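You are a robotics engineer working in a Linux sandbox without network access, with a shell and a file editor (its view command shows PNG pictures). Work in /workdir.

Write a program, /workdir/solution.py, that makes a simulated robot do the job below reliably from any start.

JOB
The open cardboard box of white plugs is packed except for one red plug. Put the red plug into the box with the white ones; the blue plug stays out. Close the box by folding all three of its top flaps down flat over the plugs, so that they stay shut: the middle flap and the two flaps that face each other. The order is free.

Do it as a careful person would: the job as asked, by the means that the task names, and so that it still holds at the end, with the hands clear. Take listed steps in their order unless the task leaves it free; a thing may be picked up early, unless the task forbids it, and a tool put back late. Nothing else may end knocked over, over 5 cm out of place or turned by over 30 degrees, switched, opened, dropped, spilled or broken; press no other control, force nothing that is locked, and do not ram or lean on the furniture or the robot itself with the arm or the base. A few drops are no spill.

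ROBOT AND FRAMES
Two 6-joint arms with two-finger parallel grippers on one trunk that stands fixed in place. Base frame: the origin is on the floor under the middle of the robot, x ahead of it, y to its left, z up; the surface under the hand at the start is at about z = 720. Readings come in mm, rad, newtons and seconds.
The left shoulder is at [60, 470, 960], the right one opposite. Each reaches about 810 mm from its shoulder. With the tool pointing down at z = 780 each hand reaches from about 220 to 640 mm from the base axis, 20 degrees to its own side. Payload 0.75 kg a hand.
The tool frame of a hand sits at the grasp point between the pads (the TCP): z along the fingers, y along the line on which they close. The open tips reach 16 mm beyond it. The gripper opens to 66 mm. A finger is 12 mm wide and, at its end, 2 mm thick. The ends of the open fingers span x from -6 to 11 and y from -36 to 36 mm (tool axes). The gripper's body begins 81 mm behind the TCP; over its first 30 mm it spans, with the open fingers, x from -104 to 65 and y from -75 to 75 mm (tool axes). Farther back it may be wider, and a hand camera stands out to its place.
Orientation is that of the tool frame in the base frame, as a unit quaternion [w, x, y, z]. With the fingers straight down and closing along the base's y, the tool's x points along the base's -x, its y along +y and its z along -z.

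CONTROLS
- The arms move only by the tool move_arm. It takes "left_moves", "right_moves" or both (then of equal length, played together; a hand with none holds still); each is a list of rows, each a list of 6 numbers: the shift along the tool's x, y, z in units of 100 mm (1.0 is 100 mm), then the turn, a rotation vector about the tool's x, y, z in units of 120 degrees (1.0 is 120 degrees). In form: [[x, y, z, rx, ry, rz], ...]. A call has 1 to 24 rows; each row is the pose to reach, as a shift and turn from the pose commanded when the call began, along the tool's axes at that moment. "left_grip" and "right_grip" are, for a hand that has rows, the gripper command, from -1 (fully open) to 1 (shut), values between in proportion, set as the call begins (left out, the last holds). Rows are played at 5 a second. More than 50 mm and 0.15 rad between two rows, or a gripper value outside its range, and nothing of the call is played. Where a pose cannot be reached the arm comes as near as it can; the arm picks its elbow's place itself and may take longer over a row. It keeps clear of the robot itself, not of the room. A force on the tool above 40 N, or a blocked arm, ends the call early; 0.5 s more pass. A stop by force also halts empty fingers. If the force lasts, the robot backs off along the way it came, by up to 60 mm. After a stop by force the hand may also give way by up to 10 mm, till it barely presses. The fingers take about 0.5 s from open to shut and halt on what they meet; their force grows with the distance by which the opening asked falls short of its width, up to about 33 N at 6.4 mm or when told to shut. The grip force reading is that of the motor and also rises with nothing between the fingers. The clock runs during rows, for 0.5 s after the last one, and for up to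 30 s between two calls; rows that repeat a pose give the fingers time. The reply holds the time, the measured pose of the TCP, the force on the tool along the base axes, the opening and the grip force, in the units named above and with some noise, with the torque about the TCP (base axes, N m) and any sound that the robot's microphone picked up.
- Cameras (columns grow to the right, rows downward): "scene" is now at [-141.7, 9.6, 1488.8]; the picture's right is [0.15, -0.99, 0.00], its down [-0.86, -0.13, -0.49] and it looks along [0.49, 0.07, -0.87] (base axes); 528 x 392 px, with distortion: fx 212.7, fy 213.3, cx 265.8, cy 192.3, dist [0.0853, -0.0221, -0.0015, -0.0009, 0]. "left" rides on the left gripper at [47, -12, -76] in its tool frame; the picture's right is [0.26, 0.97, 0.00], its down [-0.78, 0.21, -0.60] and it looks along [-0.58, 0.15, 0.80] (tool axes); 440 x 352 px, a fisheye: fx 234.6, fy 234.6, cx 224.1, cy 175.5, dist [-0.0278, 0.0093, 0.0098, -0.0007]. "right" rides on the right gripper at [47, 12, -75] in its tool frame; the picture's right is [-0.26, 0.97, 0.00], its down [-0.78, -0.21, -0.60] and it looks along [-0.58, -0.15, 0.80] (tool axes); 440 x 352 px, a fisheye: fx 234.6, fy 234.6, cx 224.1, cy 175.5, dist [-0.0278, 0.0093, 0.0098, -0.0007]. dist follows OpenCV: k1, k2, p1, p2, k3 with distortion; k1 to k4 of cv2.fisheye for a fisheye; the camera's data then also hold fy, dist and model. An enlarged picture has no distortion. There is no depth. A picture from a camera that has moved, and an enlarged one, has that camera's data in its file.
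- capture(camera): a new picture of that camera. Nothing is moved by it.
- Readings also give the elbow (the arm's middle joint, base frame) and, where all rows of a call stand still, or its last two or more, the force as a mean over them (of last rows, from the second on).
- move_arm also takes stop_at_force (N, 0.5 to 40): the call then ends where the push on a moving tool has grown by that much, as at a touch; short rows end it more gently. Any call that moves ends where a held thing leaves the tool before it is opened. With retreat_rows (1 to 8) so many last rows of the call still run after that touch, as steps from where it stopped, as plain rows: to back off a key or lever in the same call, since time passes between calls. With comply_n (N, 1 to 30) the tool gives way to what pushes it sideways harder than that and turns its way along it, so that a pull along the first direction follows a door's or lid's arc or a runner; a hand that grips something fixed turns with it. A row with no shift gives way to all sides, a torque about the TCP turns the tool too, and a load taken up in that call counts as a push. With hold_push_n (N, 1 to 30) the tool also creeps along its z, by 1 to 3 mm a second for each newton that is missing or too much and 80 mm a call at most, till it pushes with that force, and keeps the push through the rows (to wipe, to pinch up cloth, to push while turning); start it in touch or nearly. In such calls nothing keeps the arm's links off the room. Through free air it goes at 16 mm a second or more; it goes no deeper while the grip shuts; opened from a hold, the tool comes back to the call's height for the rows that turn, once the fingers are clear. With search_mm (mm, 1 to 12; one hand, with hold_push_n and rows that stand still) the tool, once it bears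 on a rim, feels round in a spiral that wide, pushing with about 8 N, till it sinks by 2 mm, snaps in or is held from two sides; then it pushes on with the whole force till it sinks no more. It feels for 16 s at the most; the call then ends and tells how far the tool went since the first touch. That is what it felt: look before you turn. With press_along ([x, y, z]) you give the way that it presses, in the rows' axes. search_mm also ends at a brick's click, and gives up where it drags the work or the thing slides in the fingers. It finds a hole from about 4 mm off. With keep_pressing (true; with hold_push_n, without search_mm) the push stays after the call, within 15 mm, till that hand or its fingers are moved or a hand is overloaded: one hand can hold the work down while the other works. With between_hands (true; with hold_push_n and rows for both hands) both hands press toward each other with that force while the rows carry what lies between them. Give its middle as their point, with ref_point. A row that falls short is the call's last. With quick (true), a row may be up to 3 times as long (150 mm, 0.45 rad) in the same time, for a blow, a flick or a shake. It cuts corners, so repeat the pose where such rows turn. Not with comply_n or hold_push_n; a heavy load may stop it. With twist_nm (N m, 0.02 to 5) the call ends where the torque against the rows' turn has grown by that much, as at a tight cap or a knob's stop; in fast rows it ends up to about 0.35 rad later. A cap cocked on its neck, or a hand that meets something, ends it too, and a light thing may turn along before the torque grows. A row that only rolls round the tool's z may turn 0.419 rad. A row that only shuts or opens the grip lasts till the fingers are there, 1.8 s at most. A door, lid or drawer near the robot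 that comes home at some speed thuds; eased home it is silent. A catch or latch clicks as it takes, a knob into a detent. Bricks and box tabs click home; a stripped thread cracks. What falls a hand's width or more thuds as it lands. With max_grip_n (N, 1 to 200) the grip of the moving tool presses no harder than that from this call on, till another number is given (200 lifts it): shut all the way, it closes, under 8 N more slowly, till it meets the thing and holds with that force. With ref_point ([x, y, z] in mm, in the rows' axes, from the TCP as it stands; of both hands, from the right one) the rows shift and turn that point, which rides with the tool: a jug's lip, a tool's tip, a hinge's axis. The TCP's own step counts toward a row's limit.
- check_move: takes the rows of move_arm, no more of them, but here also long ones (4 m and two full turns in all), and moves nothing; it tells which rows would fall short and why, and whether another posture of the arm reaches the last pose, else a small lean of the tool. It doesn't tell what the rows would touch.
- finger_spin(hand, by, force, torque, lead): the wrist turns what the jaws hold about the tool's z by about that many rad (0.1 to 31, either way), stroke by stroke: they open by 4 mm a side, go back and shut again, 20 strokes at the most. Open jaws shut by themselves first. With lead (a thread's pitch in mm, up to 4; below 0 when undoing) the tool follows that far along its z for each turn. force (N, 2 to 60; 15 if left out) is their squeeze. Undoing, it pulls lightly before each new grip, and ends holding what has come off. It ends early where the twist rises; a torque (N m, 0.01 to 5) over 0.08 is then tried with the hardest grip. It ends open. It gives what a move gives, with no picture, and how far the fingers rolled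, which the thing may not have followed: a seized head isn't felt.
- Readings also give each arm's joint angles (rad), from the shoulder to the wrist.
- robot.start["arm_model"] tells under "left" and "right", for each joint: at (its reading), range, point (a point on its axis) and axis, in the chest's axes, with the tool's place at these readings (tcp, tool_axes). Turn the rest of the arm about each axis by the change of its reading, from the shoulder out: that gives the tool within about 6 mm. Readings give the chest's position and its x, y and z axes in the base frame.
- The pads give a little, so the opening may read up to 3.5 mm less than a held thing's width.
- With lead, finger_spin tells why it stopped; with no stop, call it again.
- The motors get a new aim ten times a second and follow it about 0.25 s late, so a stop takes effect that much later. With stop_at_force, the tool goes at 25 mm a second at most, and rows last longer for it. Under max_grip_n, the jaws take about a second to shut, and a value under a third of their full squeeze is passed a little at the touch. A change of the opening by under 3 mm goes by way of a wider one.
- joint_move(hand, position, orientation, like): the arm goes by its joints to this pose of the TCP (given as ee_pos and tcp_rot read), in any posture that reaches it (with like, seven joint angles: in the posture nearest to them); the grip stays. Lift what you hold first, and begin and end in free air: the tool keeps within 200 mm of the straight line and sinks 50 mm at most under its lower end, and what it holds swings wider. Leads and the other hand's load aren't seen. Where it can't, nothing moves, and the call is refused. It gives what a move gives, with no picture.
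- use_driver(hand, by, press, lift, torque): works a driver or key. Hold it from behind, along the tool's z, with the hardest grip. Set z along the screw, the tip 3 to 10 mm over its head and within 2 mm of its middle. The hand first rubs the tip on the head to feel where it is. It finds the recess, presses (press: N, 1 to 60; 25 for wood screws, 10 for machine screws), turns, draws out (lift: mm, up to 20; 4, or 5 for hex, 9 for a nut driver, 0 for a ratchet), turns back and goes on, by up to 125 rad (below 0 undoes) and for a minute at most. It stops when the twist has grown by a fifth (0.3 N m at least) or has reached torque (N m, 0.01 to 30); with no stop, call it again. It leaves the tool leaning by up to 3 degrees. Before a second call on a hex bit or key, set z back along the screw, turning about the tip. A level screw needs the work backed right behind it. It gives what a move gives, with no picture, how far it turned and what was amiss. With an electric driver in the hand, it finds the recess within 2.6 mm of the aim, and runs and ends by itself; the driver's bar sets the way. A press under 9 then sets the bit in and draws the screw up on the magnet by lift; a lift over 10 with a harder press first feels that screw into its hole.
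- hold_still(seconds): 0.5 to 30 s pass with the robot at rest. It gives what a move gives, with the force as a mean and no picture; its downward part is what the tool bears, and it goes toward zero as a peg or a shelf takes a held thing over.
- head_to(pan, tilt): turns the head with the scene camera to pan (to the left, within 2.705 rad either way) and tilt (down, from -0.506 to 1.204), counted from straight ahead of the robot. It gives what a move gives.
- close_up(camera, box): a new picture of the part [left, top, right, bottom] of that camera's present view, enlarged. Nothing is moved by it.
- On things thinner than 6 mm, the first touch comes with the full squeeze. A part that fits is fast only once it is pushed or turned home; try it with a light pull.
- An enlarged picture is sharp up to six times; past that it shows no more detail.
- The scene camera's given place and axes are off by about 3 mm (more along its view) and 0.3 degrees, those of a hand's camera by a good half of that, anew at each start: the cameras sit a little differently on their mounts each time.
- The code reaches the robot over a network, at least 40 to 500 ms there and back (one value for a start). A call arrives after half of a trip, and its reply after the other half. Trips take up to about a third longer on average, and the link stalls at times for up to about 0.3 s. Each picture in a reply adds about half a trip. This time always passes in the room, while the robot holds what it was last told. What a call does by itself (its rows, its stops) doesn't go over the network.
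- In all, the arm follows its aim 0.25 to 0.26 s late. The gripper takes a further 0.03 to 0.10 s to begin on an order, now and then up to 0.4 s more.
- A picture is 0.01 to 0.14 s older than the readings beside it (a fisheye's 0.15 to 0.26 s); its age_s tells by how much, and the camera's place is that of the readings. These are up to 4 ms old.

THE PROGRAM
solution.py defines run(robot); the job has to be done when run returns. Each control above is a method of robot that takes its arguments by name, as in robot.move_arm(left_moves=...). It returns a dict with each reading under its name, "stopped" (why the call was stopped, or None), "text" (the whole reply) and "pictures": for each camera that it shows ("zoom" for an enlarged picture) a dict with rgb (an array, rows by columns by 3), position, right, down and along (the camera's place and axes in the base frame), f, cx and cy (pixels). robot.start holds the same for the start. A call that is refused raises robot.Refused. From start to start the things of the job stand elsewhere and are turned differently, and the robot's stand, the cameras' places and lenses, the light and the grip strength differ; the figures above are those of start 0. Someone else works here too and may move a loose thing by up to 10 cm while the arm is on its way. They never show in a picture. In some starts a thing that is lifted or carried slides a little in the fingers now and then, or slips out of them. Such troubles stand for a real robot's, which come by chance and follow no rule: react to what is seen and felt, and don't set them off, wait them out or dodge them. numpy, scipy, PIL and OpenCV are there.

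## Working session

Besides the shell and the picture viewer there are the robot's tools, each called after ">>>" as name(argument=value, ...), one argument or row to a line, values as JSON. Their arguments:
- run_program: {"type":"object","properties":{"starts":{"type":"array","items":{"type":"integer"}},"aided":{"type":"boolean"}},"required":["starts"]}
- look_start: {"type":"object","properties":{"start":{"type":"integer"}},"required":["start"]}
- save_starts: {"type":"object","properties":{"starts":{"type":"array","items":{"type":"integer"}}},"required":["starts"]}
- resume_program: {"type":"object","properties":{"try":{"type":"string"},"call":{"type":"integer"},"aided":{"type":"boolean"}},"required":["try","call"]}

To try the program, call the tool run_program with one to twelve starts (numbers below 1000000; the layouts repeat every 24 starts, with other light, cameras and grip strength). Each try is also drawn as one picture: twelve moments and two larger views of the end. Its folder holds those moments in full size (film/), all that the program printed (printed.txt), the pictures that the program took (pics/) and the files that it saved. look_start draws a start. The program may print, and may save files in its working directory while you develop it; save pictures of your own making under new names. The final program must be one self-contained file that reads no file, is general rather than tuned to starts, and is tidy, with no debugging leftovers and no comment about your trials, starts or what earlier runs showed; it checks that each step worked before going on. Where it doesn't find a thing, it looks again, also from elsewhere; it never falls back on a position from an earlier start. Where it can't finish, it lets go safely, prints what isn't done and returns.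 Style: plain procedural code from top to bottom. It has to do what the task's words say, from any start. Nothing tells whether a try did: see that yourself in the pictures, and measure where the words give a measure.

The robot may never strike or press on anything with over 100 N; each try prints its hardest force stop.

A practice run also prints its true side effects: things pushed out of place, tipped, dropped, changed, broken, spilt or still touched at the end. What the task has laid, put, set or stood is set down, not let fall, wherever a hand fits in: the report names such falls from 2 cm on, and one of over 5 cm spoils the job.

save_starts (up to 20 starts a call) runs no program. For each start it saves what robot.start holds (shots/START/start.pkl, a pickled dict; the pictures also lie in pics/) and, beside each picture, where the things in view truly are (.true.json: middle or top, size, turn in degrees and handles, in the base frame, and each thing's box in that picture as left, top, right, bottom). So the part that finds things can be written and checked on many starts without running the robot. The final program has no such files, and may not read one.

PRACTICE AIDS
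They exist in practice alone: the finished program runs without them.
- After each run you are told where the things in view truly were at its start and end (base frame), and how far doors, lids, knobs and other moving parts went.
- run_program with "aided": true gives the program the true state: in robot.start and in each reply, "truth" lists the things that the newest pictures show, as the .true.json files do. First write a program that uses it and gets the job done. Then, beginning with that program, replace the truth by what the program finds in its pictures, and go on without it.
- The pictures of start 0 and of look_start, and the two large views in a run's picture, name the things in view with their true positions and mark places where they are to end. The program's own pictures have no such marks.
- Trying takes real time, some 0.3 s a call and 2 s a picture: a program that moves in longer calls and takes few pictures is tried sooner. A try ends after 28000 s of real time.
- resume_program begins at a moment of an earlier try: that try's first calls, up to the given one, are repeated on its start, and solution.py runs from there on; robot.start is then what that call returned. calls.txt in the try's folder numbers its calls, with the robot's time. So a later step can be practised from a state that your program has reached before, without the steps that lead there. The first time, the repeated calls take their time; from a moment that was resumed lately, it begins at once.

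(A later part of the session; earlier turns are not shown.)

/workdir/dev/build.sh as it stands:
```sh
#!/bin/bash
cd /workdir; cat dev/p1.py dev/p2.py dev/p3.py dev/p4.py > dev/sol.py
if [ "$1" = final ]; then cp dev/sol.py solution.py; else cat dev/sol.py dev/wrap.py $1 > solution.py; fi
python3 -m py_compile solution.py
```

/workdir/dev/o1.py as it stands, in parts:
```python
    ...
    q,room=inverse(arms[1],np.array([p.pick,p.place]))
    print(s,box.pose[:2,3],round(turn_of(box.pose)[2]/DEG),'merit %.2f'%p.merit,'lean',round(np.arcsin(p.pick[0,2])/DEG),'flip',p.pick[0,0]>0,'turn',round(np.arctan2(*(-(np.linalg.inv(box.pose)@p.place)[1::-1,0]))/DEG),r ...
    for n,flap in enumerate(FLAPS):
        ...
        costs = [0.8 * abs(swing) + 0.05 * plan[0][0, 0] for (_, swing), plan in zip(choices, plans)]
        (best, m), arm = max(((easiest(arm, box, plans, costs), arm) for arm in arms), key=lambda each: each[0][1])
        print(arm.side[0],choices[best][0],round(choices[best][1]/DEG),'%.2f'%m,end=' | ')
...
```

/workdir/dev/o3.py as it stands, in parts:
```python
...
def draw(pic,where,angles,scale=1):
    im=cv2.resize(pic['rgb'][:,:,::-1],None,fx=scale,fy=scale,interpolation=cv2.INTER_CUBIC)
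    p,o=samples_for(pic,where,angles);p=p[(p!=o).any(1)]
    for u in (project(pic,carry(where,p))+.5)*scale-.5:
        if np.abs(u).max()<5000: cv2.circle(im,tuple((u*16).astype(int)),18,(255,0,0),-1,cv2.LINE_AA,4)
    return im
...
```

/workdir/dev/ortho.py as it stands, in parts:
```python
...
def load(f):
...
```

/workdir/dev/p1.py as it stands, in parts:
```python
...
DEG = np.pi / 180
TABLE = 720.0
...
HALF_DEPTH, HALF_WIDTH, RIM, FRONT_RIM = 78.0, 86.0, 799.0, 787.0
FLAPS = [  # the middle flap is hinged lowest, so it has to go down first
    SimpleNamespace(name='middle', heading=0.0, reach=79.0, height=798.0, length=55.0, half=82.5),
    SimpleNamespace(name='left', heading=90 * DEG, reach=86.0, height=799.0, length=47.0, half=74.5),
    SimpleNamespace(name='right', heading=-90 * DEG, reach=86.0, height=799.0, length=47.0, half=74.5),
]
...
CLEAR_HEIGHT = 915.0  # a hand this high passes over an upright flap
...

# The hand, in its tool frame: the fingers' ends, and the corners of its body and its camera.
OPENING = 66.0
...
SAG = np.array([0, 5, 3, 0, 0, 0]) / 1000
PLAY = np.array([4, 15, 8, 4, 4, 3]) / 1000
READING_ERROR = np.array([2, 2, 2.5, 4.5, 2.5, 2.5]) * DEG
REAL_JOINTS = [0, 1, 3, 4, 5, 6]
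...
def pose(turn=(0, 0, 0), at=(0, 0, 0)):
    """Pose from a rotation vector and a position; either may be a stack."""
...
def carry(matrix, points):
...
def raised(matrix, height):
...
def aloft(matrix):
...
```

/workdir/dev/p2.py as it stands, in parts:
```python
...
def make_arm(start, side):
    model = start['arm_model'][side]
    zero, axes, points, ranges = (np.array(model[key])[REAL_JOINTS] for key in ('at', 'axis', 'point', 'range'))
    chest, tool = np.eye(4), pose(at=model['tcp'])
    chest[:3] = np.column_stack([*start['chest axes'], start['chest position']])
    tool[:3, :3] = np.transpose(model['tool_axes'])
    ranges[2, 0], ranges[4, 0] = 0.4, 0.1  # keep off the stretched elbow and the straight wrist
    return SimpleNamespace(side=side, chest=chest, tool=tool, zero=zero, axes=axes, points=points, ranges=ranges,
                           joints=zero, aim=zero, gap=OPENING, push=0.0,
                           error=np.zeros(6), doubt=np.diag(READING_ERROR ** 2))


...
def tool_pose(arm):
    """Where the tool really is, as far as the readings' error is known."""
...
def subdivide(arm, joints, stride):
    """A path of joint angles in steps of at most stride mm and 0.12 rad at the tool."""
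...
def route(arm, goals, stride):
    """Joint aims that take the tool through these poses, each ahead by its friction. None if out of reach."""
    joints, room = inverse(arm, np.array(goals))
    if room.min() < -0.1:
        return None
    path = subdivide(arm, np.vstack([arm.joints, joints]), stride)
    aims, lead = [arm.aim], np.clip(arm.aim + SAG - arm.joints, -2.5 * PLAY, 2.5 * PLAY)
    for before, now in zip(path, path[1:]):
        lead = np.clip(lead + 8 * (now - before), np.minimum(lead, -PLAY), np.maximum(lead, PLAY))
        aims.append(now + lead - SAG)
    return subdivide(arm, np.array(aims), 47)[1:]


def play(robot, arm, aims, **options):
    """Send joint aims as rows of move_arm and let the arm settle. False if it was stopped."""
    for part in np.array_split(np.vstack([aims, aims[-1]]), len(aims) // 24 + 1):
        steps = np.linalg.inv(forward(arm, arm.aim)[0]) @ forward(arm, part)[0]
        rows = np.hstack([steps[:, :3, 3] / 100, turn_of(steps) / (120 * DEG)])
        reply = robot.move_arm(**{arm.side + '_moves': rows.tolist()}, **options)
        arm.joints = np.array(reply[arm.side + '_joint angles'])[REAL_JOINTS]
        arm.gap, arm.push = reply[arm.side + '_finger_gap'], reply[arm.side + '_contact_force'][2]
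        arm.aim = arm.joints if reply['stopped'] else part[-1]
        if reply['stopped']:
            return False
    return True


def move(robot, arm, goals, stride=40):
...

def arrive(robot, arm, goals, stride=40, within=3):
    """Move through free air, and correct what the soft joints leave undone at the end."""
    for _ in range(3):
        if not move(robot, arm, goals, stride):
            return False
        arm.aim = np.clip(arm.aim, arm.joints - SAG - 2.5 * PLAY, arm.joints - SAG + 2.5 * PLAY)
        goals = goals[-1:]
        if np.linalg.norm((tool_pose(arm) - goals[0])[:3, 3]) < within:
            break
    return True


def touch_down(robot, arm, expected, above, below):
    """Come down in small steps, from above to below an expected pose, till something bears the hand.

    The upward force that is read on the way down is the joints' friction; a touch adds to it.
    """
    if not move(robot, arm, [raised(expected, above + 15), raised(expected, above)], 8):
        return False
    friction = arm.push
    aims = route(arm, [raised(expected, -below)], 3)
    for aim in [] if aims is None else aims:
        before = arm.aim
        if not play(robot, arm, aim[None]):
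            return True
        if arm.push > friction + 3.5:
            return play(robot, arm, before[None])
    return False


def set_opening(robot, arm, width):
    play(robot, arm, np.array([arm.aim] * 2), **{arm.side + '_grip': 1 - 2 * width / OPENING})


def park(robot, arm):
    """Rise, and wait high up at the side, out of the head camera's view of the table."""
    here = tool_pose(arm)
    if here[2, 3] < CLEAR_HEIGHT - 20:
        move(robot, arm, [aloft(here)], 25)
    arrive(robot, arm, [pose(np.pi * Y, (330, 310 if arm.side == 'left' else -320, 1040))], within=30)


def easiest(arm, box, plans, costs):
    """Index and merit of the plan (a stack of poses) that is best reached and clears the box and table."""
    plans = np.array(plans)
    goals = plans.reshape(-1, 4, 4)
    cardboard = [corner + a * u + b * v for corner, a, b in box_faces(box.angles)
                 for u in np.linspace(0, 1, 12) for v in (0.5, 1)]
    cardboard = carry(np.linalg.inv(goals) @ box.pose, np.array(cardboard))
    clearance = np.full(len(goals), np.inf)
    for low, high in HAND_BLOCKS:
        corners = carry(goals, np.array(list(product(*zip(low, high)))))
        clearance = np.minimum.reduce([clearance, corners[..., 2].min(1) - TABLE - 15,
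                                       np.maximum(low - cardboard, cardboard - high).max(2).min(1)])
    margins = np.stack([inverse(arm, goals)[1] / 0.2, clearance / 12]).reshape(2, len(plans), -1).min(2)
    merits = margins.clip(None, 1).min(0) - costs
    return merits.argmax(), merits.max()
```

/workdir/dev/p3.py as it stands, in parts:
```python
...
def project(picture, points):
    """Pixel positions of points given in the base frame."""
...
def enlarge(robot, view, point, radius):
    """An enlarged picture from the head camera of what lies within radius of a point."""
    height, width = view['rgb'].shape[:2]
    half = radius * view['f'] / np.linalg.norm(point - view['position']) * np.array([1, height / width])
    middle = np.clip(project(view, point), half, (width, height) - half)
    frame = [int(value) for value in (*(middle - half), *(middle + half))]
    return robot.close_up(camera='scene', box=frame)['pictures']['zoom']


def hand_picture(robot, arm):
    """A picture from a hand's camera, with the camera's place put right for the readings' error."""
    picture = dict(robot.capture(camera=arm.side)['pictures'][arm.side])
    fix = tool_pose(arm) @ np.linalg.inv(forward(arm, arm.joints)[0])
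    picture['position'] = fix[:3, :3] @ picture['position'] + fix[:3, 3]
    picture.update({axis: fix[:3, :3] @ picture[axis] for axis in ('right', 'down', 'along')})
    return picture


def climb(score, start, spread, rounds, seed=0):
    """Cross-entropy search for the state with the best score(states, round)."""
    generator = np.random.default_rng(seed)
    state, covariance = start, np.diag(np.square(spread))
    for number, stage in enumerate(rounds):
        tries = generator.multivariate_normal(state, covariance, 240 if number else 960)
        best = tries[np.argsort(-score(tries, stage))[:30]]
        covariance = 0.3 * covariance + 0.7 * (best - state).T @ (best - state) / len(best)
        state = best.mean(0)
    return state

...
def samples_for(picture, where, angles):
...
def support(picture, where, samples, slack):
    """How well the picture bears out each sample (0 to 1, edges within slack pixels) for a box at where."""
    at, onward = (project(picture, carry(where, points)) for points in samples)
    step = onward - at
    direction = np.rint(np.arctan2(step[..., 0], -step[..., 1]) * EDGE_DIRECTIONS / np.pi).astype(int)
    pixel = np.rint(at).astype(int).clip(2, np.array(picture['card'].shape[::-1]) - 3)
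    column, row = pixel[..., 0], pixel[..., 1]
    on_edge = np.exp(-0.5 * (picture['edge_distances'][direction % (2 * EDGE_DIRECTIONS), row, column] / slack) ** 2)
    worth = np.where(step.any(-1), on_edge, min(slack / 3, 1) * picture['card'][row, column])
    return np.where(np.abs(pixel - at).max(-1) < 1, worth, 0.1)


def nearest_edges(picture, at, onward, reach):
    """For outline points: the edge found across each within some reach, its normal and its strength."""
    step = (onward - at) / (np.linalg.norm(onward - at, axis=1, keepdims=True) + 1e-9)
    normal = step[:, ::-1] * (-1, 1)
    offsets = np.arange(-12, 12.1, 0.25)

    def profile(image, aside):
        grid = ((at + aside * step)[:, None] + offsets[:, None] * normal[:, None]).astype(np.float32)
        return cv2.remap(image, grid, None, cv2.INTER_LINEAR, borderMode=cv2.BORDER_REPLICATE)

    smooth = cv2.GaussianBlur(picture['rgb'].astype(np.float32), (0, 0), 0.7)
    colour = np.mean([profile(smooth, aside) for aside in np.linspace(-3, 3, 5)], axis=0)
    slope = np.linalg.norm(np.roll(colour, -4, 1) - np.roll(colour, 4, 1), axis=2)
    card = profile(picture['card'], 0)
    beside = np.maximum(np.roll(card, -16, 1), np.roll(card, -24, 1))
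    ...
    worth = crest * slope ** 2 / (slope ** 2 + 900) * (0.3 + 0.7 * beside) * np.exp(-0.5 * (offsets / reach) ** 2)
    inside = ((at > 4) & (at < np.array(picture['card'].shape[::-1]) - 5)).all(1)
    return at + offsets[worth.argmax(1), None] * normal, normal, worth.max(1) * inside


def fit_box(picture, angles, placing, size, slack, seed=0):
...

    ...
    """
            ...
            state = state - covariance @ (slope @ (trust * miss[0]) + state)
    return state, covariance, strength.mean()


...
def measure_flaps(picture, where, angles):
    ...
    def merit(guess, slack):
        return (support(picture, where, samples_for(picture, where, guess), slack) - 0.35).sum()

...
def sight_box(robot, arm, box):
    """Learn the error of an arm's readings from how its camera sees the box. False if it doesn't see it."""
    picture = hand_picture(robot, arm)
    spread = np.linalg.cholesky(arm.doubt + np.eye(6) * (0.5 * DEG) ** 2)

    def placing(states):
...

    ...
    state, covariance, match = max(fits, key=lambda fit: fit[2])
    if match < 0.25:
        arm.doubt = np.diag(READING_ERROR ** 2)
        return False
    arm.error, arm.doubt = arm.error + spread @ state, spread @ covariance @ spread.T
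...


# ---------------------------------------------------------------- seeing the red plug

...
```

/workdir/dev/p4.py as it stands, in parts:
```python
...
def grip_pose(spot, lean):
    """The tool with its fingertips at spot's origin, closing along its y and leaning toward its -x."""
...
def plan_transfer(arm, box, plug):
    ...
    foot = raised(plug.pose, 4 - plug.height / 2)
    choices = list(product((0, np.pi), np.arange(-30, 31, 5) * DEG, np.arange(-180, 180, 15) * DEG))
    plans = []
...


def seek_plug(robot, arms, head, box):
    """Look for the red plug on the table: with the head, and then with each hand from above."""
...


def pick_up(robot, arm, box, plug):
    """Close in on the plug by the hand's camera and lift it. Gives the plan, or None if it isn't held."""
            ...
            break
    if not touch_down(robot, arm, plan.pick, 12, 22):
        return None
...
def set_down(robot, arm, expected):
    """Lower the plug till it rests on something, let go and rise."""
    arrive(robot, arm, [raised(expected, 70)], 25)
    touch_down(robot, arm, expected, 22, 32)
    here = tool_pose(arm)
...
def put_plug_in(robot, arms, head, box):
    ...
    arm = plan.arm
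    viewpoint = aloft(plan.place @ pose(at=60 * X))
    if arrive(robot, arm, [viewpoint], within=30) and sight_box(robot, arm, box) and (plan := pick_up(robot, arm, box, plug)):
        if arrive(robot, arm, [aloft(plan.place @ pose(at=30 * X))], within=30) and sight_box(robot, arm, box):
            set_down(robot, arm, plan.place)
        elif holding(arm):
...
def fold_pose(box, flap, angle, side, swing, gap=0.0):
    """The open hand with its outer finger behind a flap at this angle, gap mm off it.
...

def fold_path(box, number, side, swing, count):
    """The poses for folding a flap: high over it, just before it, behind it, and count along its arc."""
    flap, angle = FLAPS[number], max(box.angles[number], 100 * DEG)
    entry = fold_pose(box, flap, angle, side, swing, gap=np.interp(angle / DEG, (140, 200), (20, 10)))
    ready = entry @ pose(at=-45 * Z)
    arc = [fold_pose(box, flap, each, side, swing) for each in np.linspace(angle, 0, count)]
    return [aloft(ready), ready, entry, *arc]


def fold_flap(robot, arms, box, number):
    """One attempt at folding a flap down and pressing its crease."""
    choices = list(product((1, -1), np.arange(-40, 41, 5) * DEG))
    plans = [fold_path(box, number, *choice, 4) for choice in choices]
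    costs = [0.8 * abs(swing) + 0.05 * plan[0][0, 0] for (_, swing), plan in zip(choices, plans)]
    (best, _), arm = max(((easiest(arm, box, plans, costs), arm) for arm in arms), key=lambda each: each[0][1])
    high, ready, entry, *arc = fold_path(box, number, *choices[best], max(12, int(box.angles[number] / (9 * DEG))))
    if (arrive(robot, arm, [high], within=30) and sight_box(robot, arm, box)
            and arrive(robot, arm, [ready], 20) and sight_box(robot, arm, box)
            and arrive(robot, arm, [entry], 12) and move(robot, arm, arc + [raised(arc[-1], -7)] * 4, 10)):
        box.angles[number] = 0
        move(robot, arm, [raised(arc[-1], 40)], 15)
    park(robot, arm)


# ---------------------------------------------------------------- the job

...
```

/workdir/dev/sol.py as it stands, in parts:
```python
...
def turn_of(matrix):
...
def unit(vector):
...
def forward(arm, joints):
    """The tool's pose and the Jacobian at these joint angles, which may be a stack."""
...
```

```bash
cd /workdir; cat > dev/o6.py <<'E'
import sys,pickle
sys.path.insert(0,'dev')
from sol import *
np.set_printoptions(precision=1,suppress=True,linewidth=250)
r,side=sys.argv[1:3]
E=[e for e in pickle.load(open(r+'/log.pkl','rb')) if e['kind']=='play' and e['arm'].side==side]
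arm=E[0]['arm'];T=forward(arm,arm.zero)[0]
for e in E:
    T=T@np.linalg.inv(forward(arm,e['before'].aim)[0])@forward(arm,e['aims'][-1])[0]
    q=e['arm'].joints;tool,J=forward(arm,q)
    if len(e['aims'])<3:continue
    lag=np.linalg.solve(J,np.r_[(tool-T)[:3,3],turn_of(tool@np.linalg.inv(T))])
    rad=unit((tool[:3,3]-[60,470 if side=='left' else -470,0])*[1,1,0]);d=(tool-T)[:3,3]
    print(e['n'],len(e['aims']),'last dq',((e['aims'][-1]-e['aims'][-2])*1000).round().astype(int),'lag',(lag*1000).round().astype(int),'rad %.1f z %.1f'%(d@rad,d[2]),'Fr %.0f Fz %.0f'%(rad@e['F'],e['F'][2]),'q',q[1:3])
E
python3 dev/o6.py runs/010_start18 right; python3 dev/o6.py runs/010_start7 right;  python3 dev/o6.py runs/010_start7 left; sed -n 30,36p runs/010_start18/calls.txt | cut -c1-400
```

```text
2 6 last dq [-89 -56  95   0 -41 -89] lag [  2  22 -11   9   7  -1] rad 2.9 z -3.3 Fr 14 Fz 5 q [-0.2  1.8]
8 11 last dq [ 54  72 -61 -17 -29  21] lag [ -3 -11   8   5   6  -3] rad -2.7 z 3.0 Fr -19 Fz 0 q [0.6 1.1]
11 7 last dq [-72  -6  40  16 -38   4] lag [  0  26   6   9  -3 -11] rad -4.3 z -15.8 Fr 20 Fz -4 q [0.6 1.4]
15 3 last dq [ -3  56  20 -12 -72  15] lag [ -5  -5 -15  24   8 -22] rad 4.4 z 6.4 Fr 3 Fz 5 q [0.7 1.4]
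19 5 last dq [  0  15  -6  -4 -14   5] lag [ -2  -8   0  17   7 -14] rad 0.0 z 3.7 Fr -12 Fz 5 q [0.8 1.5]
31 8 last dq [  0 -32 -25   8  56 -13] lag [-2 44 -6  6  2  5] rad -0.6 z -21.3 Fr 0 Fz -9 q [0.5 1.3]
32 7 last dq [ 63  23 -43   2  19  -6] lag [ -9  19 -41   5  23  -5] rad 4.1 z 1.8 Fr -4 Fz 3 q [0.7 1. ]
34 4 last dq [ -7  34   2  -1 -39  -2] lag [  0  -3 -23   3  20  -6] rad 2.8 z 8.3 Fr 3 Fz 5 q [0.9 1. ]
37 5 last dq [  0  11   4  -2 -15   3] lag [  1  -3 -18   3  17  -2] rad 2.5 z 6.9 Fr -1 Fz 5 q [0.9 1. ]
46 4 last dq [ -1 -16  -3   2  19  -4] lag [ 1 41 -2  3  4  2] rad -6.7 z -24.3 Fr 0 Fz -8 q [0.9 1. ]
47 5 last dq [  0 -23 -39   4  61 -11] lag [-1 30 19 -6 -3  7] rad -4.4 z -24.1 Fr 1 Fz -8 q [0.8 0.8]
48 11 last dq [-47 -90  95  15  12 -13] lag [-1 13  0  5 -6 -6] rad 2.3 z -3.8 Fr 12 Fz 2 q [-0.2  1.9]
2 8 last dq [ -58 -100  137    0  -39  -58] lag [ 0  0  8 11  1 -2] rad -1.9 z -2.3 Fr 12 Fz 5 q [-0.2  1.8]
16 13 last dq [ 63  62 -51 -22 -28  30] lag [  2 -16  14  -8   3   9] rad -3.2 z 4.3 Fr -18 Fz -0 q [0.6 1.2]
19 7 last dq [-65 -22  72  -8 -47  30] lag [ 7 14  0  5  4  3] rad -2.6 z -7.4 Fr 16 Fz -5 q [0.5 1.7]
24 5 last dq [  0  17  -9 -11 -15  13] lag [  0 -17   6  12   0 -10] rad 0.7 z 6.3 Fr -11 Fz 5 q [0.7 1.7]
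33 8 last dq [  0 -39 -22  20  57 -29] lag [ -1  19  15  -5 -13  11] rad -2.9 z -13.5 Fr 1 Fz -9 q [0.4 1.6]
34 7 last dq [ 58  46 -78   9  28 -28] lag [ -6 -10   7  -9  -6   3] rad 0.1 z 4.2 Fr -22 Fz -2 q [0.7 1. ]
36 4 last dq [ -9  42  -8  -3 -34   1] lag [ -1 -14  16   1  -3  -4] rad -2.3 z 3.2 Fr -20 Fz 1 q [0.8 1. ]
38 7 last dq [  0  12   3  -3 -14   5] lag [ -4  -9 -10  -8   9   1] rad 2.9 z 8.4 Fr 0 Fz 4 q [0.9 1. ]
51 4 last dq [  0 -17  -2   4  18  -7] lag [  1  32   3 -12  -4  10] rad -4.7 z -20.2 Fr 7 Fz -7 q [0.9 1. ]
52 5 last dq [  0 -23 -32   8  52 -17] lag [ 1 38 -5 -6  7  2] rad -1.7 z -21.3 Fr -1 Fz -7 q [0.8 0.8]
53 14 last dq [-53 -70  72  19  18 -19] lag [-5  7 -4 10 -3 -7] rad 2.0 z -0.7 Fr 12 Fz 1 q [-0.2  1.8]
79 15 last dq [ 26  28  20  98 -69 -56] lag [  0 -19  -3  -4   1   4] rad 1.4 z 9.6 Fr -3 Fz 3 q [0.2 2.1]
81 5 last dq [   0   53    6  101    5 -117] lag [  1 -17  -5   9  -5  -8] rad 4.6 z 8.9 Fr 3 Fz 5 q [0.4 2.2]
83 4 last dq [ 13  33 -29  21  -2 -12] lag [ -2 -21   6 -12  -1  14] rad 0.2 z 7.8 Fr -10 Fz 7 q [0.6 2. ]
85 32 last dq [0 0 0 0 0 0] lag [ -3 -18 -12  -9   9   4] rad 4.2 z 13.4 Fr -2 Fz 9 q [0.7 1.3]
86 3 last dq [ -2 -20 -12  -2  35   7] lag [ 2 26  4 -6 -3 -2] rad -3.3 z -16.6 Fr -0 Fz -9 q [0.7 1.2]
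87 3 last dq [  0 -18 -27  -4  45   8] lag [ 2 34 -4 -5  6  3] rad -1.5 z -18.4 Fr -0 Fz -8 q [0.6 1.1]
88 12 last dq [-51 -67  58 -10  33 -48] lag [-10   4   6  14 -13 -10] rad 1.7 z -2.9 Fr 13 Fz 2 q [-0.2  1.9]
56 14 last dq [ 18  61 -57  16  12 130] lag [-2 -9  4 -8 -4  0] rad 0.0 z 2.8 Fr -22 Fz -2 q [0.7 1. ]
60 4 last dq [  8  -3  40  -1 -39  -3] lag [-3 33 -1 -5  0  6] rad -3.6 z -15.6 Fr 23 Fz -4 q [0.7 1.2]
62 18 last dq [0 0 0 0 0 0] lag [ -5 -23 -12 -12  14  12] rad 4.6 z 13.3 Fr -0 Fz 18 q [0.6 1.5]
63 3 last dq [  0 -21 -10  -2  34   7] lag [-3 31  7 -5 -1 -3] rad -5.5 z -15.5 Fr 0 Fz -8 q [0.6 1.5]
64 3 last dq [  0 -24 -25  -2  48  12] lag [-1 29 10 -5 -7 -6] rad -3.2 z -15.9 Fr 2 Fz -8 q [0.5 1.4]
65 14 last dq [ -27  -46   31  -16    1 -135] lag [ 3 19 -3  1 -2  9] rad 2.6 z -5.3 Fr 15 Fz 4 q [-0.2  1.8]
67 14 last dq [-14   7  50  96 -48 -86] lag [  4 -16  -7  -1   2   0] rad 2.8 z 6.1 Fr 1 Fz 6 q [-0.1  2.5]
69 5 last dq [   5   69    8   66   -9 -100] lag [  1 -12  -6   6   1  -1] rad 4.5 z 4.6 Fr -3 Fz 6 q [0.3 2.5]
71 4 last dq [ 34  34 -15  49 -11 -28] lag [ -3 -17   1  -6   3   6] rad 1.5 z 5.2 Fr -8 Fz 6 q [0.4 2.4]
74 31 last dq [0 0 0 0 0 0] lag [ -4 -30  -9 -16  13  17] rad 5.1 z 14.3 Fr -6 Fz 23 q [0.3 2. ]
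75 3 last dq [ -1 -27 -12 -17  42  22] lag [ 4 29  9 -5 -6  0] rad -5.3 z -14.7 Fr 1 Fz -10 q [0.3 2. ]
76 3 last dq [  0 -32 -24 -15  54  21] lag [ 4 23 10 -6 -5  1] rad -3.6 z -12.7 Fr 1 Fz -10 q [0.2 1.9]
77 7 last dq [-55 -43 -13 -34  90 -33] lag [  3  19  13   5 -12   4] rad 0.8 z -10.0 Fr 3 Fz -8 q [-0.1  1.8]
30 38.8 s move_arm
31 41.2 s move_arm
32 43.5 s move_arm
33 43.5 s capture
34 47.0 s move_arm
35 48.0 s move_arm
36 49.0 s move_arm
```

```bash
cd /workdir; python3 - <<'E'
def sub(s,a,b,cnt=1):
    assert a in s, a
    return s.replace(a,b)
def between(s,a,b,new):
    i=s.index(a);j=s.index(b,i+1) if b else len(s);return s[:i]+new+s[j:]
s=open('dev/p1.py').read()
s=between(s,"# The hand, in its","READING_ERROR =",'''# The hand, in its tool frame: where the fingers end, the corners of a finger, its body and its camera.
OPENING = 66.0
FINGERTIP = np.array([2.5, 0, 16])
FINGER = np.array([*product((-8, 13), (-2, 5), [18]), *product((-30, 33), (-2, 42), [-50])])
HAND_BLOCKS = np.array([[(-104, -75, -200), (65, 75, -81)], [(40, -25, -90), (65, 25, -62)]])
DECK_EDGE, DECK_TOP = 165.0, 895.0  # the robot's own deck

# The joints: how far each trails its aim through friction, and how far off its reading may be.
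PLAY = np.array([3, 21, 7, 6, 5, 6]) / 1000
''')
open('dev/p1.py','w').write(s)

s=open('dev/p2.py').read()
s=sub(s,"joints=zero, aim=zero,","joints=zero, aim=zero, lead=np.zeros(6),")
s=sub(s,"error=np.zeros(6), doubt=np.diag(READING_ERROR ** 2))","error=np.zeros(6), doubt=None)")
s=between(s,"    aims, lead = [arm.aim]","def play(",'''    leads = [arm.lead]
    for step in np.diff(path, axis=0):
        leads.append(np.clip(leads[-1] + 8 * step, -PLAY, PLAY))
    arm.aim, arm.lead = arm.joints + arm.lead, leads[-1]
    return subdivide(arm, path + leads, 47)[1:]


''')
s=sub(s,'''        arm.aim = arm.joints if reply['stopped'] else part[-1]
        if reply['stopped']:
''','''        arm.aim = part[-1]
        if reply['stopped']:
            arm.aim, arm.lead = arm.joints, np.zeros(6)
''')
s=sub(s,"        arm.aim = np.clip(arm.aim, arm.joints - SAG - 2.5 * PLAY, arm.joints - SAG + 2.5 * PLAY)\n","")
s=sub(s,"within=3)","within=4)")
s=between(s,"def touch_down(","def set_opening(",'''def touch_down(robot, arm, approach, lowest):
    """Come down through the approach poses, then in small steps toward lowest till something bears the hand.

    The upward force that is read on the way down is the joints' friction; a touch adds to it.
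    """
    if not move(robot, arm, approach, 9):
        return False
    friction = arm.push
    aims = route(arm, [lowest], 3)
    for aim in [] if aims is None else aims:
        before = arm.aim
        if not play(robot, arm, aim[None]):
            return False
        if arm.push > friction + 3.5:
            return play(robot, arm, before[None])
    return False


''')
s=sub(s,'''    arrive(robot, arm, [pose(np.pi * Y, (330, 310 if arm.side == 'left' else -320, 1040))], within=30)
''','''    move(robot, arm, [pose(np.pi * Y, (330, 315 * arm.sign, 1040))])


def viewpoint(box, tool):
    """A tool pose with the same attitude, high up, from which the hand's camera has the box in view."""
    camera, sight_line = tool[:3, :3] @ (47, 0, -75), tool[:3, :3] @ (-0.36, 0, 0.93)
    place = box.pose[:3, 3] + FRONT_RIM * Z - camera
    place += sight_line * (CLEAR_HEIGHT - place[2]) / min(sight_line[2], -0.3)
    return pose(turn_of(tool), (max(place[0], DECK_EDGE + 85), place[1], CLEAR_HEIGHT))
''')
s=sub(s,"SimpleNamespace(side=side, chest","SimpleNamespace(side=side, sign=1 if side == 'left' else -1, chest")
s=sub(s,'''        clearance = np.minimum.reduce([clearance, corners[..., 2].min(1) - TABLE - 15,
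''','''        clearance = np.minimum.reduce([clearance, corners[..., 2].min(1) - TABLE - 15,
                                       np.maximum(corners[..., 0] - DECK_EDGE, corners[..., 2] - DECK_TOP).min(1),
''')
open('dev/p2.py','w').write(s)

s=open('dev/p3.py').read()
s=sub(s,'''    return robot.close_up(camera='scene', box=frame)['pictures']['zoom']
''','''    picture = dict(robot.close_up(camera='scene', box=frame)['pictures']['zoom'])
    picture['free'] = np.ones(picture['rgb'].shape[:2], np.uint8)
    return picture
''')
s=sub(s,'''for axis in ('right', 'down', 'along')})
    return picture
''','''for axis in ('right', 'down', 'along')})
    picture['free'] = np.ones(picture['rgb'].shape[:2], np.uint8)
    for side in 1, -1:
        finger = carry(tool_pose(arm), (FINGER + arm.gap / 2 * Y) * (1, side, 1))
        cv2.fillConvexPoly(picture['free'], cv2.convexHull(project(picture, finger).astype(np.int32)), 0)
    return picture


def pixels_at(picture, at):
    """Row and column for pixel positions, and whether they are in the picture and not behind a finger."""
    pixel = np.rint(at).astype(int).clip(4, np.array(picture['free'].shape[::-1]) - 5)
    column, row = pixel[..., 0], pixel[..., 1]
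    return row, column, (np.abs(pixel - at).max(-1) < 1) & (picture['free'][row, column] > 0)
''')
s=sub(s,'''    pixel = np.rint(at).astype(int).clip(2, np.array(picture['card'].shape[::-1]) - 3)
    column, row = pixel[..., 0], pixel[..., 1]
''','''    row, column, in_view = pixels_at(picture, at)
''')
s=sub(s,'''    worth = np.where(step.any(-1), on_edge, min(slack / 3, 1) * picture['card'][row, column])
    return np.where(np.abs(pixel - at).max(-1) < 1, worth, 0.1)
''','''    worth = np.where(step.any(-1), on_edge - 0.5, min(slack / 2, 1) * (picture['card'][row, column] - 0.8))
    return np.where(in_view, worth, -0.2)
''')
s=sub(s,"each sample (0 to 1, edges within slack pixels) for a box at where","each sample (above 0 if it does; edges within slack pixels)")
s=sub(s,'''    inside = ((at > 4) & (at < np.array(picture['card'].shape[::-1]) - 5)).all(1)
    return at + offsets[worth.argmax(1), None] * normal, normal, worth.max(1) * inside
''','''    return at + offsets[worth.argmax(1), None] * normal, normal, worth.max(1) * pixels_at(picture, at)[2]
''')
s=sub(s,"return state, covariance, strength.mean()","return state, covariance, strength.sum() / max(pixels_at(picture, at)[2].sum(), 50)")
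s=sub(s,"(support(picture, where, samples_for(picture, where, guess), slack) - 0.35).sum()","support(picture, where, samples_for(picture, where, guess), slack).sum()")
s=sub(s,"    spread = np.linalg.cholesky(arm.doubt + np.eye(6) * (0.5 * DEG) ** 2)\n","    spread = np.diag(READING_ERROR) if arm.doubt is None else np.linalg.cholesky(arm.doubt + np.eye(6) * (0.5 * DEG) ** 2)\n")
s=sub(s,'''    if match < 0.25:
        arm.doubt = np.diag(READING_ERROR ** 2)
''','''    if match < 0.33:
        arm.doubt = None
''')
s=sub(s,'''# ---------------------------------------------------------------- seeing the red plug''','''def survey_box(robot, arm, box):
    """Unless that has been done, sight the box from the arm's own side, from where all of it shows."""
    slanted = pose(-arm.sign * 45 * DEG * X) @ pose(np.pi * Y)
    return arm.doubt is not None or (move(robot, arm, [viewpoint(box, slanted)]) and sight_box(robot, arm, box))


# ---------------------------------------------------------------- seeing the red plug''')
open('dev/p3.py','w').write(s)

s=open('dev/p4.py').read()
s=between(s,"    choices = list(product((0, np.pi)","def seek_plug(",'''    plans, costs = [], []
    for flip, lean, turn, back in product((0, np.pi), np.arange(-25, 31, 5) * DEG, np.arange(-180, 180, 15) * DEG, (15, 5)):
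        pick = grip_pose(foot @ pose(flip * Z), lean)
        place = grip_pose(box.pose @ pose(turn * Z, (back, 5, TABLE + 32)), lean)
        plans.append([pick, aloft(pick), viewpoint(box, place), raised(place, 110), place])
        costs.append(0.5 * abs(lean) + 0.05 * abs(turn) + 0.05 * pick[0, 0] - 0.015 * back)
    best, merit = easiest(arm, box, plans, costs)
    return SimpleNamespace(arm=arm, pick=plans[best][0], place=plans[best][-1], merit=merit)


''')
s=sub(s,"touch_down(robot, arm, plan.pick, 12, 22)","touch_down(robot, arm, [raised(plan.pick, 25), raised(plan.pick, 10)], raised(plan.pick, -25))")
s=sub(s,"    arrive(robot, arm, [raised(expected, 70)], 25)\n    touch_down(robot, arm, expected, 22, 32)","    arrive(robot, arm, [raised(expected, 110), raised(expected, 60)], 25)\n    touch_down(robot, arm, [raised(expected, 22)], raised(expected, -34))")
s=between(s,"    viewpoint = aloft(","            set_down(robot, arm, plan.place)",'''    if survey_box(robot, arm, box) and (plan := pick_up(robot, arm, box, plug)):
        if move(robot, arm, [viewpoint(box, plan.place)]) and sight_box(robot, arm, box):
''')
s=between(s,"def fold_path(","# ---------------------------------------------------------------- the job",'''def fold_path(box, number, side, swing, count):
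    """The poses for folding a flap: to view it, high over it, before it, behind it, and count along its arc."""
    flap, angle = FLAPS[number], max(box.angles[number], 100 * DEG)
    entry = fold_pose(box, flap, angle, side, swing, gap=np.interp(angle / DEG, (140, 200), (20, 10)))
    ready = entry @ pose(at=-45 * Z)
    arc = [fold_pose(box, flap, each, side, swing) for each in np.linspace(angle, 20 * DEG, count)]
    return [viewpoint(box, entry), aloft(ready), ready, entry, *arc]


def fold_flap(robot, arms, box, number):
    """One attempt at folding a flap down and pressing it home."""
    choices = list(product((1, -1), np.arange(-40, 41, 5) * DEG))
    plans = [fold_path(box, number, *choice, 4) for choice in choices]
    costs = [0.8 * abs(swing) + 0.05 * plan[0][0, 0] for (_, swing), plan in zip(choices, plans)]
    (best, _), arm = max(((easiest(arm, box, plans, costs), arm) for arm in arms), key=lambda each: each[0][1])
    view, high, ready, entry, *arc = fold_path(box, number, *choices[best], max(10, int(box.angles[number] / (10 * DEG))))
    if (survey_box(robot, arm, box) and move(robot, arm, [view]) and sight_box(robot, arm, box)
            and arrive(robot, arm, [high, ready], 20) and sight_box(robot, arm, box)
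            and arrive(robot, arm, [entry], 12) and touch_down(robot, arm, arc, raised(arc[-1], -32))):
        box.angles[number] = 0
        move(robot, arm, [raised(arc[-1], 30)], 15)
    park(robot, arm)


''')
open('dev/p4.py','w').write(s)
s=open('dev/o3.py').read()
s=sub(s,"    p,o=samples_for","    if 'free' in pic: cv2.drawContours(im,cv2.findContours(1-pic['free'],0,1)[0],-1,(0,255,0),1)\n    p,o=samples_for")
open('dev/o3.py','w').write(s)
s=open('dev/o1.py').read()
s=between(s,"        choices = list","        (best, m)","""        choices = list(product((1, -1), np.arange(-40, 41, 5) * DEG))
        plans = [fold_path(box, n, *choice, 4) for choice in choices]
        costs = [0.8 * abs(swing) + 0.05 * plan[0][0, 0] for (_, swing), plan in zip(choices, plans)]
""").replace("room,'%.1f'","room,'u',round((np.linalg.inv(box.pose)@p.place@[*FINGERTIP,1])[0]),'%.1f'")
open('dev/o1.py','w').write(s)
E
dev/build.sh; python3 dev/o1.py
```

```text
0 [348.  59.] -19 merit 1.07 lean 20 flip False turn 30 [0.4 0.2] u 15 1.1 | r 1 -20 0.74 | l -1 0 1.05 | r 1 5 0.93 | 
1 [341.  57.] 10 merit 1.13 lean 15 flip False turn 15 [0.5 0.2] u 15 1.1 | l -1 -5 0.94 | l -1 0 1.05 | r 1 0 1.05 | 
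2 [336. 117.] -24 merit 0.40 lean 20 flip True turn -105 [0.4 0.1] u 5 1.1 | l 1 10 0.88 | l -1 0 1.05 | r 1 15 0.84 | 
3 [336.  77.] -6 merit 1.01 lean 20 flip False turn 30 [0.4 0.2] u 15 1.0 | l 1 10 0.86 | l -1 0 1.05 | r 1 0 1.05 | 
4 [385.  43.] 3 merit 1.07 lean 20 flip False turn 15 [0.4 0.2] u 15 1.0 | l -1 -20 0.73 | l -1 0 1.05 | r 1 0 1.05 | 
5 [353.  99.] -11 merit 0.70 lean 25 flip False turn 45 [0.4 0.2] u 15 1.1 | l 1 10 0.87 | l -1 0 1.05 | r 1 5 0.98 | 
6 [354.  84.] 2 merit 0.92 lean 20 flip False turn 45 [0.4 0.2] u 15 1.0 | l -1 -5 0.93 | l -1 0 1.05 | r 1 0 1.05 | 
7 [283.  87.] -1 merit 1.07 lean 20 flip False turn 30 [0.5 0.2] u 15 1.0 | l 1 0 1.00 | l -1 0 1.05 | r 1 0 1.05 | 
8 [370.  78.] -1 merit 0.90 lean 20 flip False turn 45 [0.4 0.2] u 15 1.0 | l -1 -15 0.79 | l -1 0 1.05 | r 1 0 1.05 | 
9 [326.  63.] -17 merit 1.05 lean 15 flip False turn 30 [0.4 0.2] u 15 1.0 | r -1 15 0.77 | l -1 0 1.05 | r 1 5 0.98 | 
10 [334.  54.] -1 merit 1.13 lean 15 flip False turn 15 [0.4 0.2] u 15 1.0 | l -1 -10 0.86 | l -1 0 1.05 | r 1 0 1.05 | 
11 [280.  75.] -2 merit 1.13 lean 15 flip False turn 15 [0.4 0.2] u 15 1.0 | l 1 0 1.00 | l -1 0 1.05 | r 1 0 1.05 | 
12 [387.  66.] 14 merit 0.92 lean 20 flip False turn 45 [0.4 0.2] u 15 1.0 | l -1 -10 0.87 | l -1 0 1.05 | r 1 0 1.05 | 
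13 [342.  73.] -13 merit 0.93 lean 20 flip False turn 30 [0.4 0.2] u 15 1.0 | l 1 15 0.80 | l -1 0 1.05 | r 1 5 0.98 | 
14 [359.  43.] 5 merit 1.13 lean 15 flip False turn 15 [0.5 0.2] u 15 1.1 | l -1 -15 0.80 | l -1 0 1.05 | r 1 0 1.05 | 
15 [330. -13.] 20 merit 1.14 lean 15 flip False turn 0 [0.4 0.4] u 15 1.0 | l -1 -10 0.88 | l -1 10 0.91 | r 1 0 1.05 | 
16 [383.  73.] 16 merit 0.84 lean 20 flip False turn 45 [0.4 0.2] u 15 1.0 | l -1 -5 0.95 | l -1 0 1.05 | r 1 0 1.05 | 
17 [341.  68.] -17 merit 0.83 lean 15 flip False turn 45 [0.4 0.2] u 5 1.0 | r 1 -20 0.74 | l -1 0 1.05 | r 1 5 0.98 | 
18 [385.  24.] 24 merit 1.14 lean 15 flip False turn 0 [0.4 0.2] u 15 1.0 | l -1 -10 0.88 | l -1 5 0.98 | r 1 0 1.05 | 
19 [331.  71.] 4 merit 1.07 lean 20 flip False turn 30 [0.3 0.2] u 15 1.0 | l 1 0 1.00 | l -1 0 1.05 | r 1 0 1.05 | 
20 [364.  52.] 5 merit 1.08 lean 20 flip False turn 15 [0.4 0.2] u 15 1.0 | l 1 10 0.84 | l -1 0 1.05 | r 1 0 1.05 | 
21 [285.  22.] 0 merit 1.14 lean 15 flip False turn 0 [0.4 0.3] u 15 1.0 | l -1 -5 0.93 | l -1 0 1.05 | r 1 0 1.05 | 
22 [322.   3.] 0 merit 1.14 lean 15 flip False turn 0 [0.3 0.4] u 15 1.0 | l 1 15 0.79 | l -1 0 1.05 | r 1 0 1.05 | 
23 [275.  57.] 1 merit 1.14 lean 15 flip False turn 0 [0.4 0.2] u 15 1.1 | l -1 0 1.00 | l -1 0 1.05 | r 1 0 1.05 | 
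```

>>> run_program(
  starts=[2,18,17,19],
  aided=true,
)

```text
start 2: the program ran to its end; ended at 343 s after 166 calls; force stops 0; side effects: none; picture: runs/011_start2/film.png
truly, at the start (base frame, mm): red plug middle [460.0, -130.0, 727.0], turned -90.0 degrees; cardboard box middle [336.0, 117.0, 759.0], turned -114.0 degrees; back box flap middle [413.0, 83.0, 824.0], turned to 100.0 degrees (shut 0.0, open 100.0); left box flap middle [377.0, 216.0, 790.0], turned to 204.3 degrees (shut 0.0, open 204.0); right box flap middle [291.0, 21.0, 787.0], turned to 212.3 degrees (shut 0.0, open 212.0); white plug middle [274.0, 66.0, 766.0], turned 84.0 degrees; white plug middle [342.0, 169.0, 760.0], turned 76.0 degrees; white plug middle [291.0, 169.0, 761.0], turned 148.0 degrees; white plug middle [296.0, 85.0, 756.0], turned -2.0 degrees; white plug middle [322.0, 185.0, 746.0], turned 112.0 degrees; white plug middle [265.0, 101.0, 756.0], turned 176.0 degrees; white plug middle [322.0, 85.0, 748.0], turned 80.0 degrees; white plug middle [328.0, 48.0, 731.0], turned -114.0 degrees; white plug middle [390.0, 153.0, 746.0], turned 166.0 degrees; steel pliers middle [452.0, 482.0, 809.0], turned -90.0 degrees; white plug middle [345.0, 145.0, 744.0], turned 156.0 degrees
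truly, at the end (base frame, mm): red plug middle [339.0, 118.0, 763.0], turned -39.0 degrees; cardboard box middle [336.0, 117.0, 759.0], turned -114.0 degrees; back box flap middle [384.0, 96.0, 805.0], turned to 17.6 degrees (shut 0.0, open 100.0); left box flap middle [377.0, 217.0, 790.0], turned to 204.5 degrees (shut 0.0, open 204.0); right box flap middle [291.0, 21.0, 787.0], turned to 212.4 degrees (shut 0.0, open 212.0); steel pliers middle [452.0, 482.0, 809.0], turned -90.0 degrees; pliers handle middle [447.0, 494.0, 810.0], turned to 0.0 degrees (shut 0.0, open 36.0); white plug middle [342.0, 169.0, 760.0], turned 77.0 degrees; white plug middle [291.0, 169.0, 761.0], turned 148.0 degrees; white plug middle [322.0, 185.0, 746.0], turned 112.0 degrees; white plug middle [310.0, 186.0, 731.0], turned 162.0 degrees; white plug middle [344.0, 169.0, 731.0], turned -29.0 degrees; white plug middle [303.0, 132.0, 750.0], turned -29.0 degrees; white plug middle [345.0, 146.0, 744.0], turned 155.0 degrees; blue plug middle [380.0, -200.0, 727.0], turned -90.0 degrees; white plug middle [390.0, 153.0, 746.0], turned 166.0 degrees
truly, parts that move: back box flap turns from 0 (shut) to 100 (open) degrees: 100 at the start, 17.6 to 100 on the way, 17.6 at the end; left box flap turns from 0 (shut) to 204 (open) degrees: 204.3 at the start, 204.3 to 204.5 on the way, 204.5 at the end; right box flap turns from 0 (shut) to 212 (open) degrees: 212.3 at the start, 212.3 to 212.4 on the way, 212.4 at the end; pliers handle turns from 0 (shut) to 36 (open) degrees: 0 at the start, 0 to 0 on the way, 0 at the end
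Not done: the red plug is in the box, but these flaps are not flat: middle, left, right

start 18: the program ran to its end; ended at 203 s after 104 calls; force stops 0; side effects: none; picture: runs/011_start18/film.png
truly, at the start (base frame, mm): red plug middle [510.0, -180.0, 727.0], turned -90.0 degrees; cardboard box middle [385.0, 24.0, 759.0], turned -66.0 degrees; back box flap middle [462.0, 58.0, 824.0], turned to 100.0 degrees (shut 0.0, open 100.0); left box flap middle [339.0, 121.0, 790.0], turned to 204.3 degrees (shut 0.0, open 204.0); right box flap middle [426.0, -74.0, 787.0], turned to 212.3 degrees (shut 0.0, open 212.0); white plug middle [381.0, -56.0, 766.0], turned 133.0 degrees; white plug middle [350.0, -40.0, 756.0], turned -136.0 degrees; white plug middle [317.0, 25.0, 761.0], turned -164.0 degrees; white plug middle [382.0, -27.0, 756.0], turned 46.0 degrees; white plug middle [336.0, -14.0, 746.0], turned 25.0 degrees; white plug middle [350.0, 63.0, 760.0], turned 124.0 degrees; white plug middle [352.0, 9.0, 750.0], turned 19.0 degrees; white plug middle [325.0, 59.0, 746.0], turned 160.0 degrees; white plug middle [383.0, -35.0, 731.0], turned 29.0 degrees; white plug middle [399.0, -8.0, 748.0], turned 128.0 degrees; white plug middle [394.0, 88.0, 746.0], turned -146.0 degrees
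truly, at the end (base frame, mm): red plug middle [398.0, 39.0, 762.0], turned -67.0 degrees; cardboard box middle [385.0, 24.0, 759.0], turned -66.0 degrees; back box flap middle [462.0, 58.0, 824.0], turned to 100.0 degrees (shut 0.0, open 100.0); left box flap middle [339.0, 121.0, 790.0], turned to 204.4 degrees (shut 0.0, open 204.0); right box flap middle [426.0, -74.0, 787.0], turned to 212.3 degrees (shut 0.0, open 212.0); pliers handle middle [497.0, 444.0, 810.0], turned to 0.0 degrees (shut 0.0, open 36.0); steel pliers middle [502.0, 432.0, 809.0], turned -90.0 degrees; blue plug middle [430.0, -250.0, 727.0], turned -90.0 degrees; insulating tape roll middle [564.0, 471.0, 814.0], turned -70.0 degrees; black screwdriver middle [516.0, 520.0, 814.0], turned 95.0 degrees; glass cup middle [616.0, 439.0, 839.0], turned -90.0 degrees; extension cord middle [382.0, 332.0, 673.0]; white plug middle [381.0, -56.0, 766.0], turned 131.0 degrees; white plug middle [350.0, 63.0, 760.0], turned 125.0 degrees; white plug middle [394.0, 88.0, 746.0], turned -146.0 degrees; white plug middle [417.0, 93.0, 731.0], turned 26.0 degrees
truly, parts that move: back box flap turns from 0 (shut) to 100 (open) degrees: 100 at the start, 100 to 100 on the way, 100 at the end; left box flap turns from 0 (shut) to 204 (open) degrees: 204.3 at the start, 204.3 to 204.4 on the way, 204.4 at the end; right box flap turns from 0 (shut) to 212 (open) degrees: 212.3 at the start, 212.3 to 212.3 on the way, 212.3 at the end; pliers handle turns from 0 (shut) to 36 (open) degrees: 0 at the start, 0 to 0 on the way, 0 at the end
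Not done: the red plug is in the box, but these flaps are not flat: middle, left, right

start 17: the program ran to its end; ended at 187 s after 98 calls; force stops 0; side effects: none; picture: runs/011_start17/film.png
truly, at the start (base frame, mm): red plug middle [460.0, -130.0, 727.0], turned -90.0 degrees; cardboard box middle [341.0, 68.0, 759.0], turned -107.0 degrees; back box flap middle [421.0, 43.0, 824.0], turned to 100.0 degrees (shut 0.0, open 100.0); left box flap middle [370.0, 172.0, 790.0], turned to 204.3 degrees (shut 0.0, open 204.0); right box flap middle [308.0, -33.0, 787.0], turned to 212.3 degrees (shut 0.0, open 212.0); white plug middle [285.0, 11.0, 766.0], turned 91.0 degrees; white plug middle [305.0, 31.0, 756.0], turned 5.0 degrees; white plug middle [331.0, 35.0, 748.0], turned 87.0 degrees; white plug middle [342.0, -2.0, 731.0], turned -107.0 degrees; white plug middle [272.0, 43.0, 756.0], turned -177.0 degrees; white plug middle [340.0, 121.0, 760.0], turned 83.0 degrees; white plug middle [362.0, 60.0, 746.0], turned 145.0 degrees; blue plug middle [380.0, -200.0, 727.0], turned -90.0 degrees; white plug middle [300.0, 25.0, 731.0], turned -12.0 degrees; white plug middle [290.0, 114.0, 761.0], turned 155.0 degrees; white plug middle [319.0, 134.0, 746.0], turned 118.0 degrees
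truly, at the end (base frame, mm): red plug middle [344.0, 73.0, 763.0], turned -63.0 degrees; cardboard box middle [342.0, 69.0, 759.0], turned -107.0 degrees; back box flap middle [391.0, 54.0, 797.0], turned to -0.0 degrees (shut 0.0, open 100.0); left box flap middle [358.0, 130.0, 799.0], turned to -0.0 degrees (shut 0.0, open 204.0); right box flap middle [321.0, 10.0, 799.0], turned to -0.0 degrees (shut 0.0, open 212.0); steel pliers middle [452.0, 482.0, 809.0], turned -90.0 degrees; pliers handle middle [447.0, 494.0, 810.0], turned to 0.0 degrees (shut 0.0, open 36.0); blue plug middle [380.0, -200.0, 727.0], turned -90.0 degrees; white plug middle [342.0, 122.0, 760.0], turned 84.0 degrees; white plug middle [320.0, 135.0, 746.0], turned 119.0 degrees; white plug middle [291.0, 116.0, 761.0], turned 154.0 degrees; insulating tape roll middle [514.0, 521.0, 814.0], turned -70.0 degrees; glass cup middle [566.0, 489.0, 839.0], turned -90.0 degrees; white plug middle [308.0, 135.0, 731.0], turned 169.0 degrees; white plug middle [343.0, 122.0, 731.0], turned -22.0 degrees; white plug middle [391.0, 112.0, 746.0], turned 172.0 degrees
truly, parts that move: back box flap turns from 0 (shut) to 100 (open) degrees: 100 at the start, -0 to 100 on the way, -0 at the end; left box flap turns from 0 (shut) to 204 (open) degrees: 204.3 at the start, -0 to 204.5 on the way, -0 at the end; right box flap turns from 0 (shut) to 212 (open) degrees: 212.3 at the start, -0 to 212.6 on the way, -0 at the end; pliers handle turns from 0 (shut) to 36 (open) degrees: 0 at the start, 0 to 0 on the way, 0 at the end
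Done: the red plug is in the box and all three flaps lie flat.

start 19: the program ran to its end; ended at 321 s after 162 calls; force stops 0; side effects: none; picture: runs/011_start19/film.png
truly, at the start (base frame, mm): red plug middle [460.0, -230.0, 727.0], turned -90.0 degrees; cardboard box middle [331.0, 71.0, 759.0], turned -86.0 degrees; back box flap middle [415.0, 77.0, 824.0], turned to 100.0 degrees (shut 0.0, open 100.0); left box flap middle [321.0, 178.0, 790.0], turned to 204.3 degrees (shut 0.0, open 204.0); right box flap middle [336.0, -35.0, 787.0], turned to 212.3 degrees (shut 0.0, open 212.0); white plug middle [300.0, -3.0, 766.0], turned 112.0 degrees; white plug middle [311.0, 24.0, 756.0], turned 26.0 degrees; steel pliers middle [452.0, 382.0, 809.0], turned -90.0 degrees; white plug middle [276.0, 23.0, 756.0], turned -156.0 degrees; pliers handle middle [447.0, 394.0, 810.0], turned to 0.0 degrees (shut 0.0, open 36.0); white plug middle [312.0, 120.0, 760.0], turned 104.0 degrees; white plug middle [333.0, 36.0, 748.0], turned 108.0 degrees; white plug middle [356.0, 6.0, 731.0], turned -86.0 degrees; white plug middle [362.0, 128.0, 746.0], turned -167.0 degrees; white plug middle [275.0, 15.0, 731.0], turned -174.0 degrees; white plug middle [308.0, 16.0, 731.0], turned 9.0 degrees
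truly, at the end (base frame, mm): red plug middle [342.0, 75.0, 763.0], turned -60.0 degrees; cardboard box middle [332.0, 70.0, 759.0], turned -86.0 degrees; back box flap middle [383.0, 73.0, 797.0], turned to -0.0 degrees (shut 0.0, open 100.0); left box flap middle [325.0, 132.0, 799.0], turned to -0.0 degrees (shut 0.0, open 204.0); right box flap middle [334.0, 7.0, 800.0], turned to 0.4 degrees (shut 0.0, open 212.0); pliers handle middle [447.0, 394.0, 810.0], turned to 0.0 degrees (shut 0.0, open 36.0); steel pliers middle [452.0, 382.0, 809.0], turned -90.0 degrees; insulating tape roll middle [514.0, 421.0, 814.0], turned -70.0 degrees; black screwdriver middle [466.0, 470.0, 814.0], turned 95.0 degrees; blue plug middle [380.0, -300.0, 727.0], turned -90.0 degrees; glass cup middle [566.0, 389.0, 839.0], turned -90.0 degrees; white plug middle [313.0, 118.0, 760.0], turned 105.0 degrees; white plug middle [363.0, 127.0, 746.0], turned -167.0 degrees; white plug middle [288.0, 124.0, 746.0], turned 139.0 degrees; white plug middle [315.0, 119.0, 731.0], turned -1.0 degrees; white plug middle [268.0, 95.0, 761.0], turned 175.0 degrees
truly, parts that move: back box flap turns from 0 (shut) to 100 (open) degrees: 100 at the start, -0 to 100 on the way, -0 at the end; left box flap turns from 0 (shut) to 204 (open) degrees: 204.3 at the start, -0 to 204.6 on the way, -0 at the end; right box flap turns from 0 (shut) to 212 (open) degrees: 212.3 at the start, 0.4 to 212.7 on the way, 0.4 at the end; pliers handle turns from 0 (shut) to 36 (open) degrees: 0 at the start, 0 to 0 on the way, 0 at the end
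Done: the red plug is in the box and all three flaps lie flat.
```

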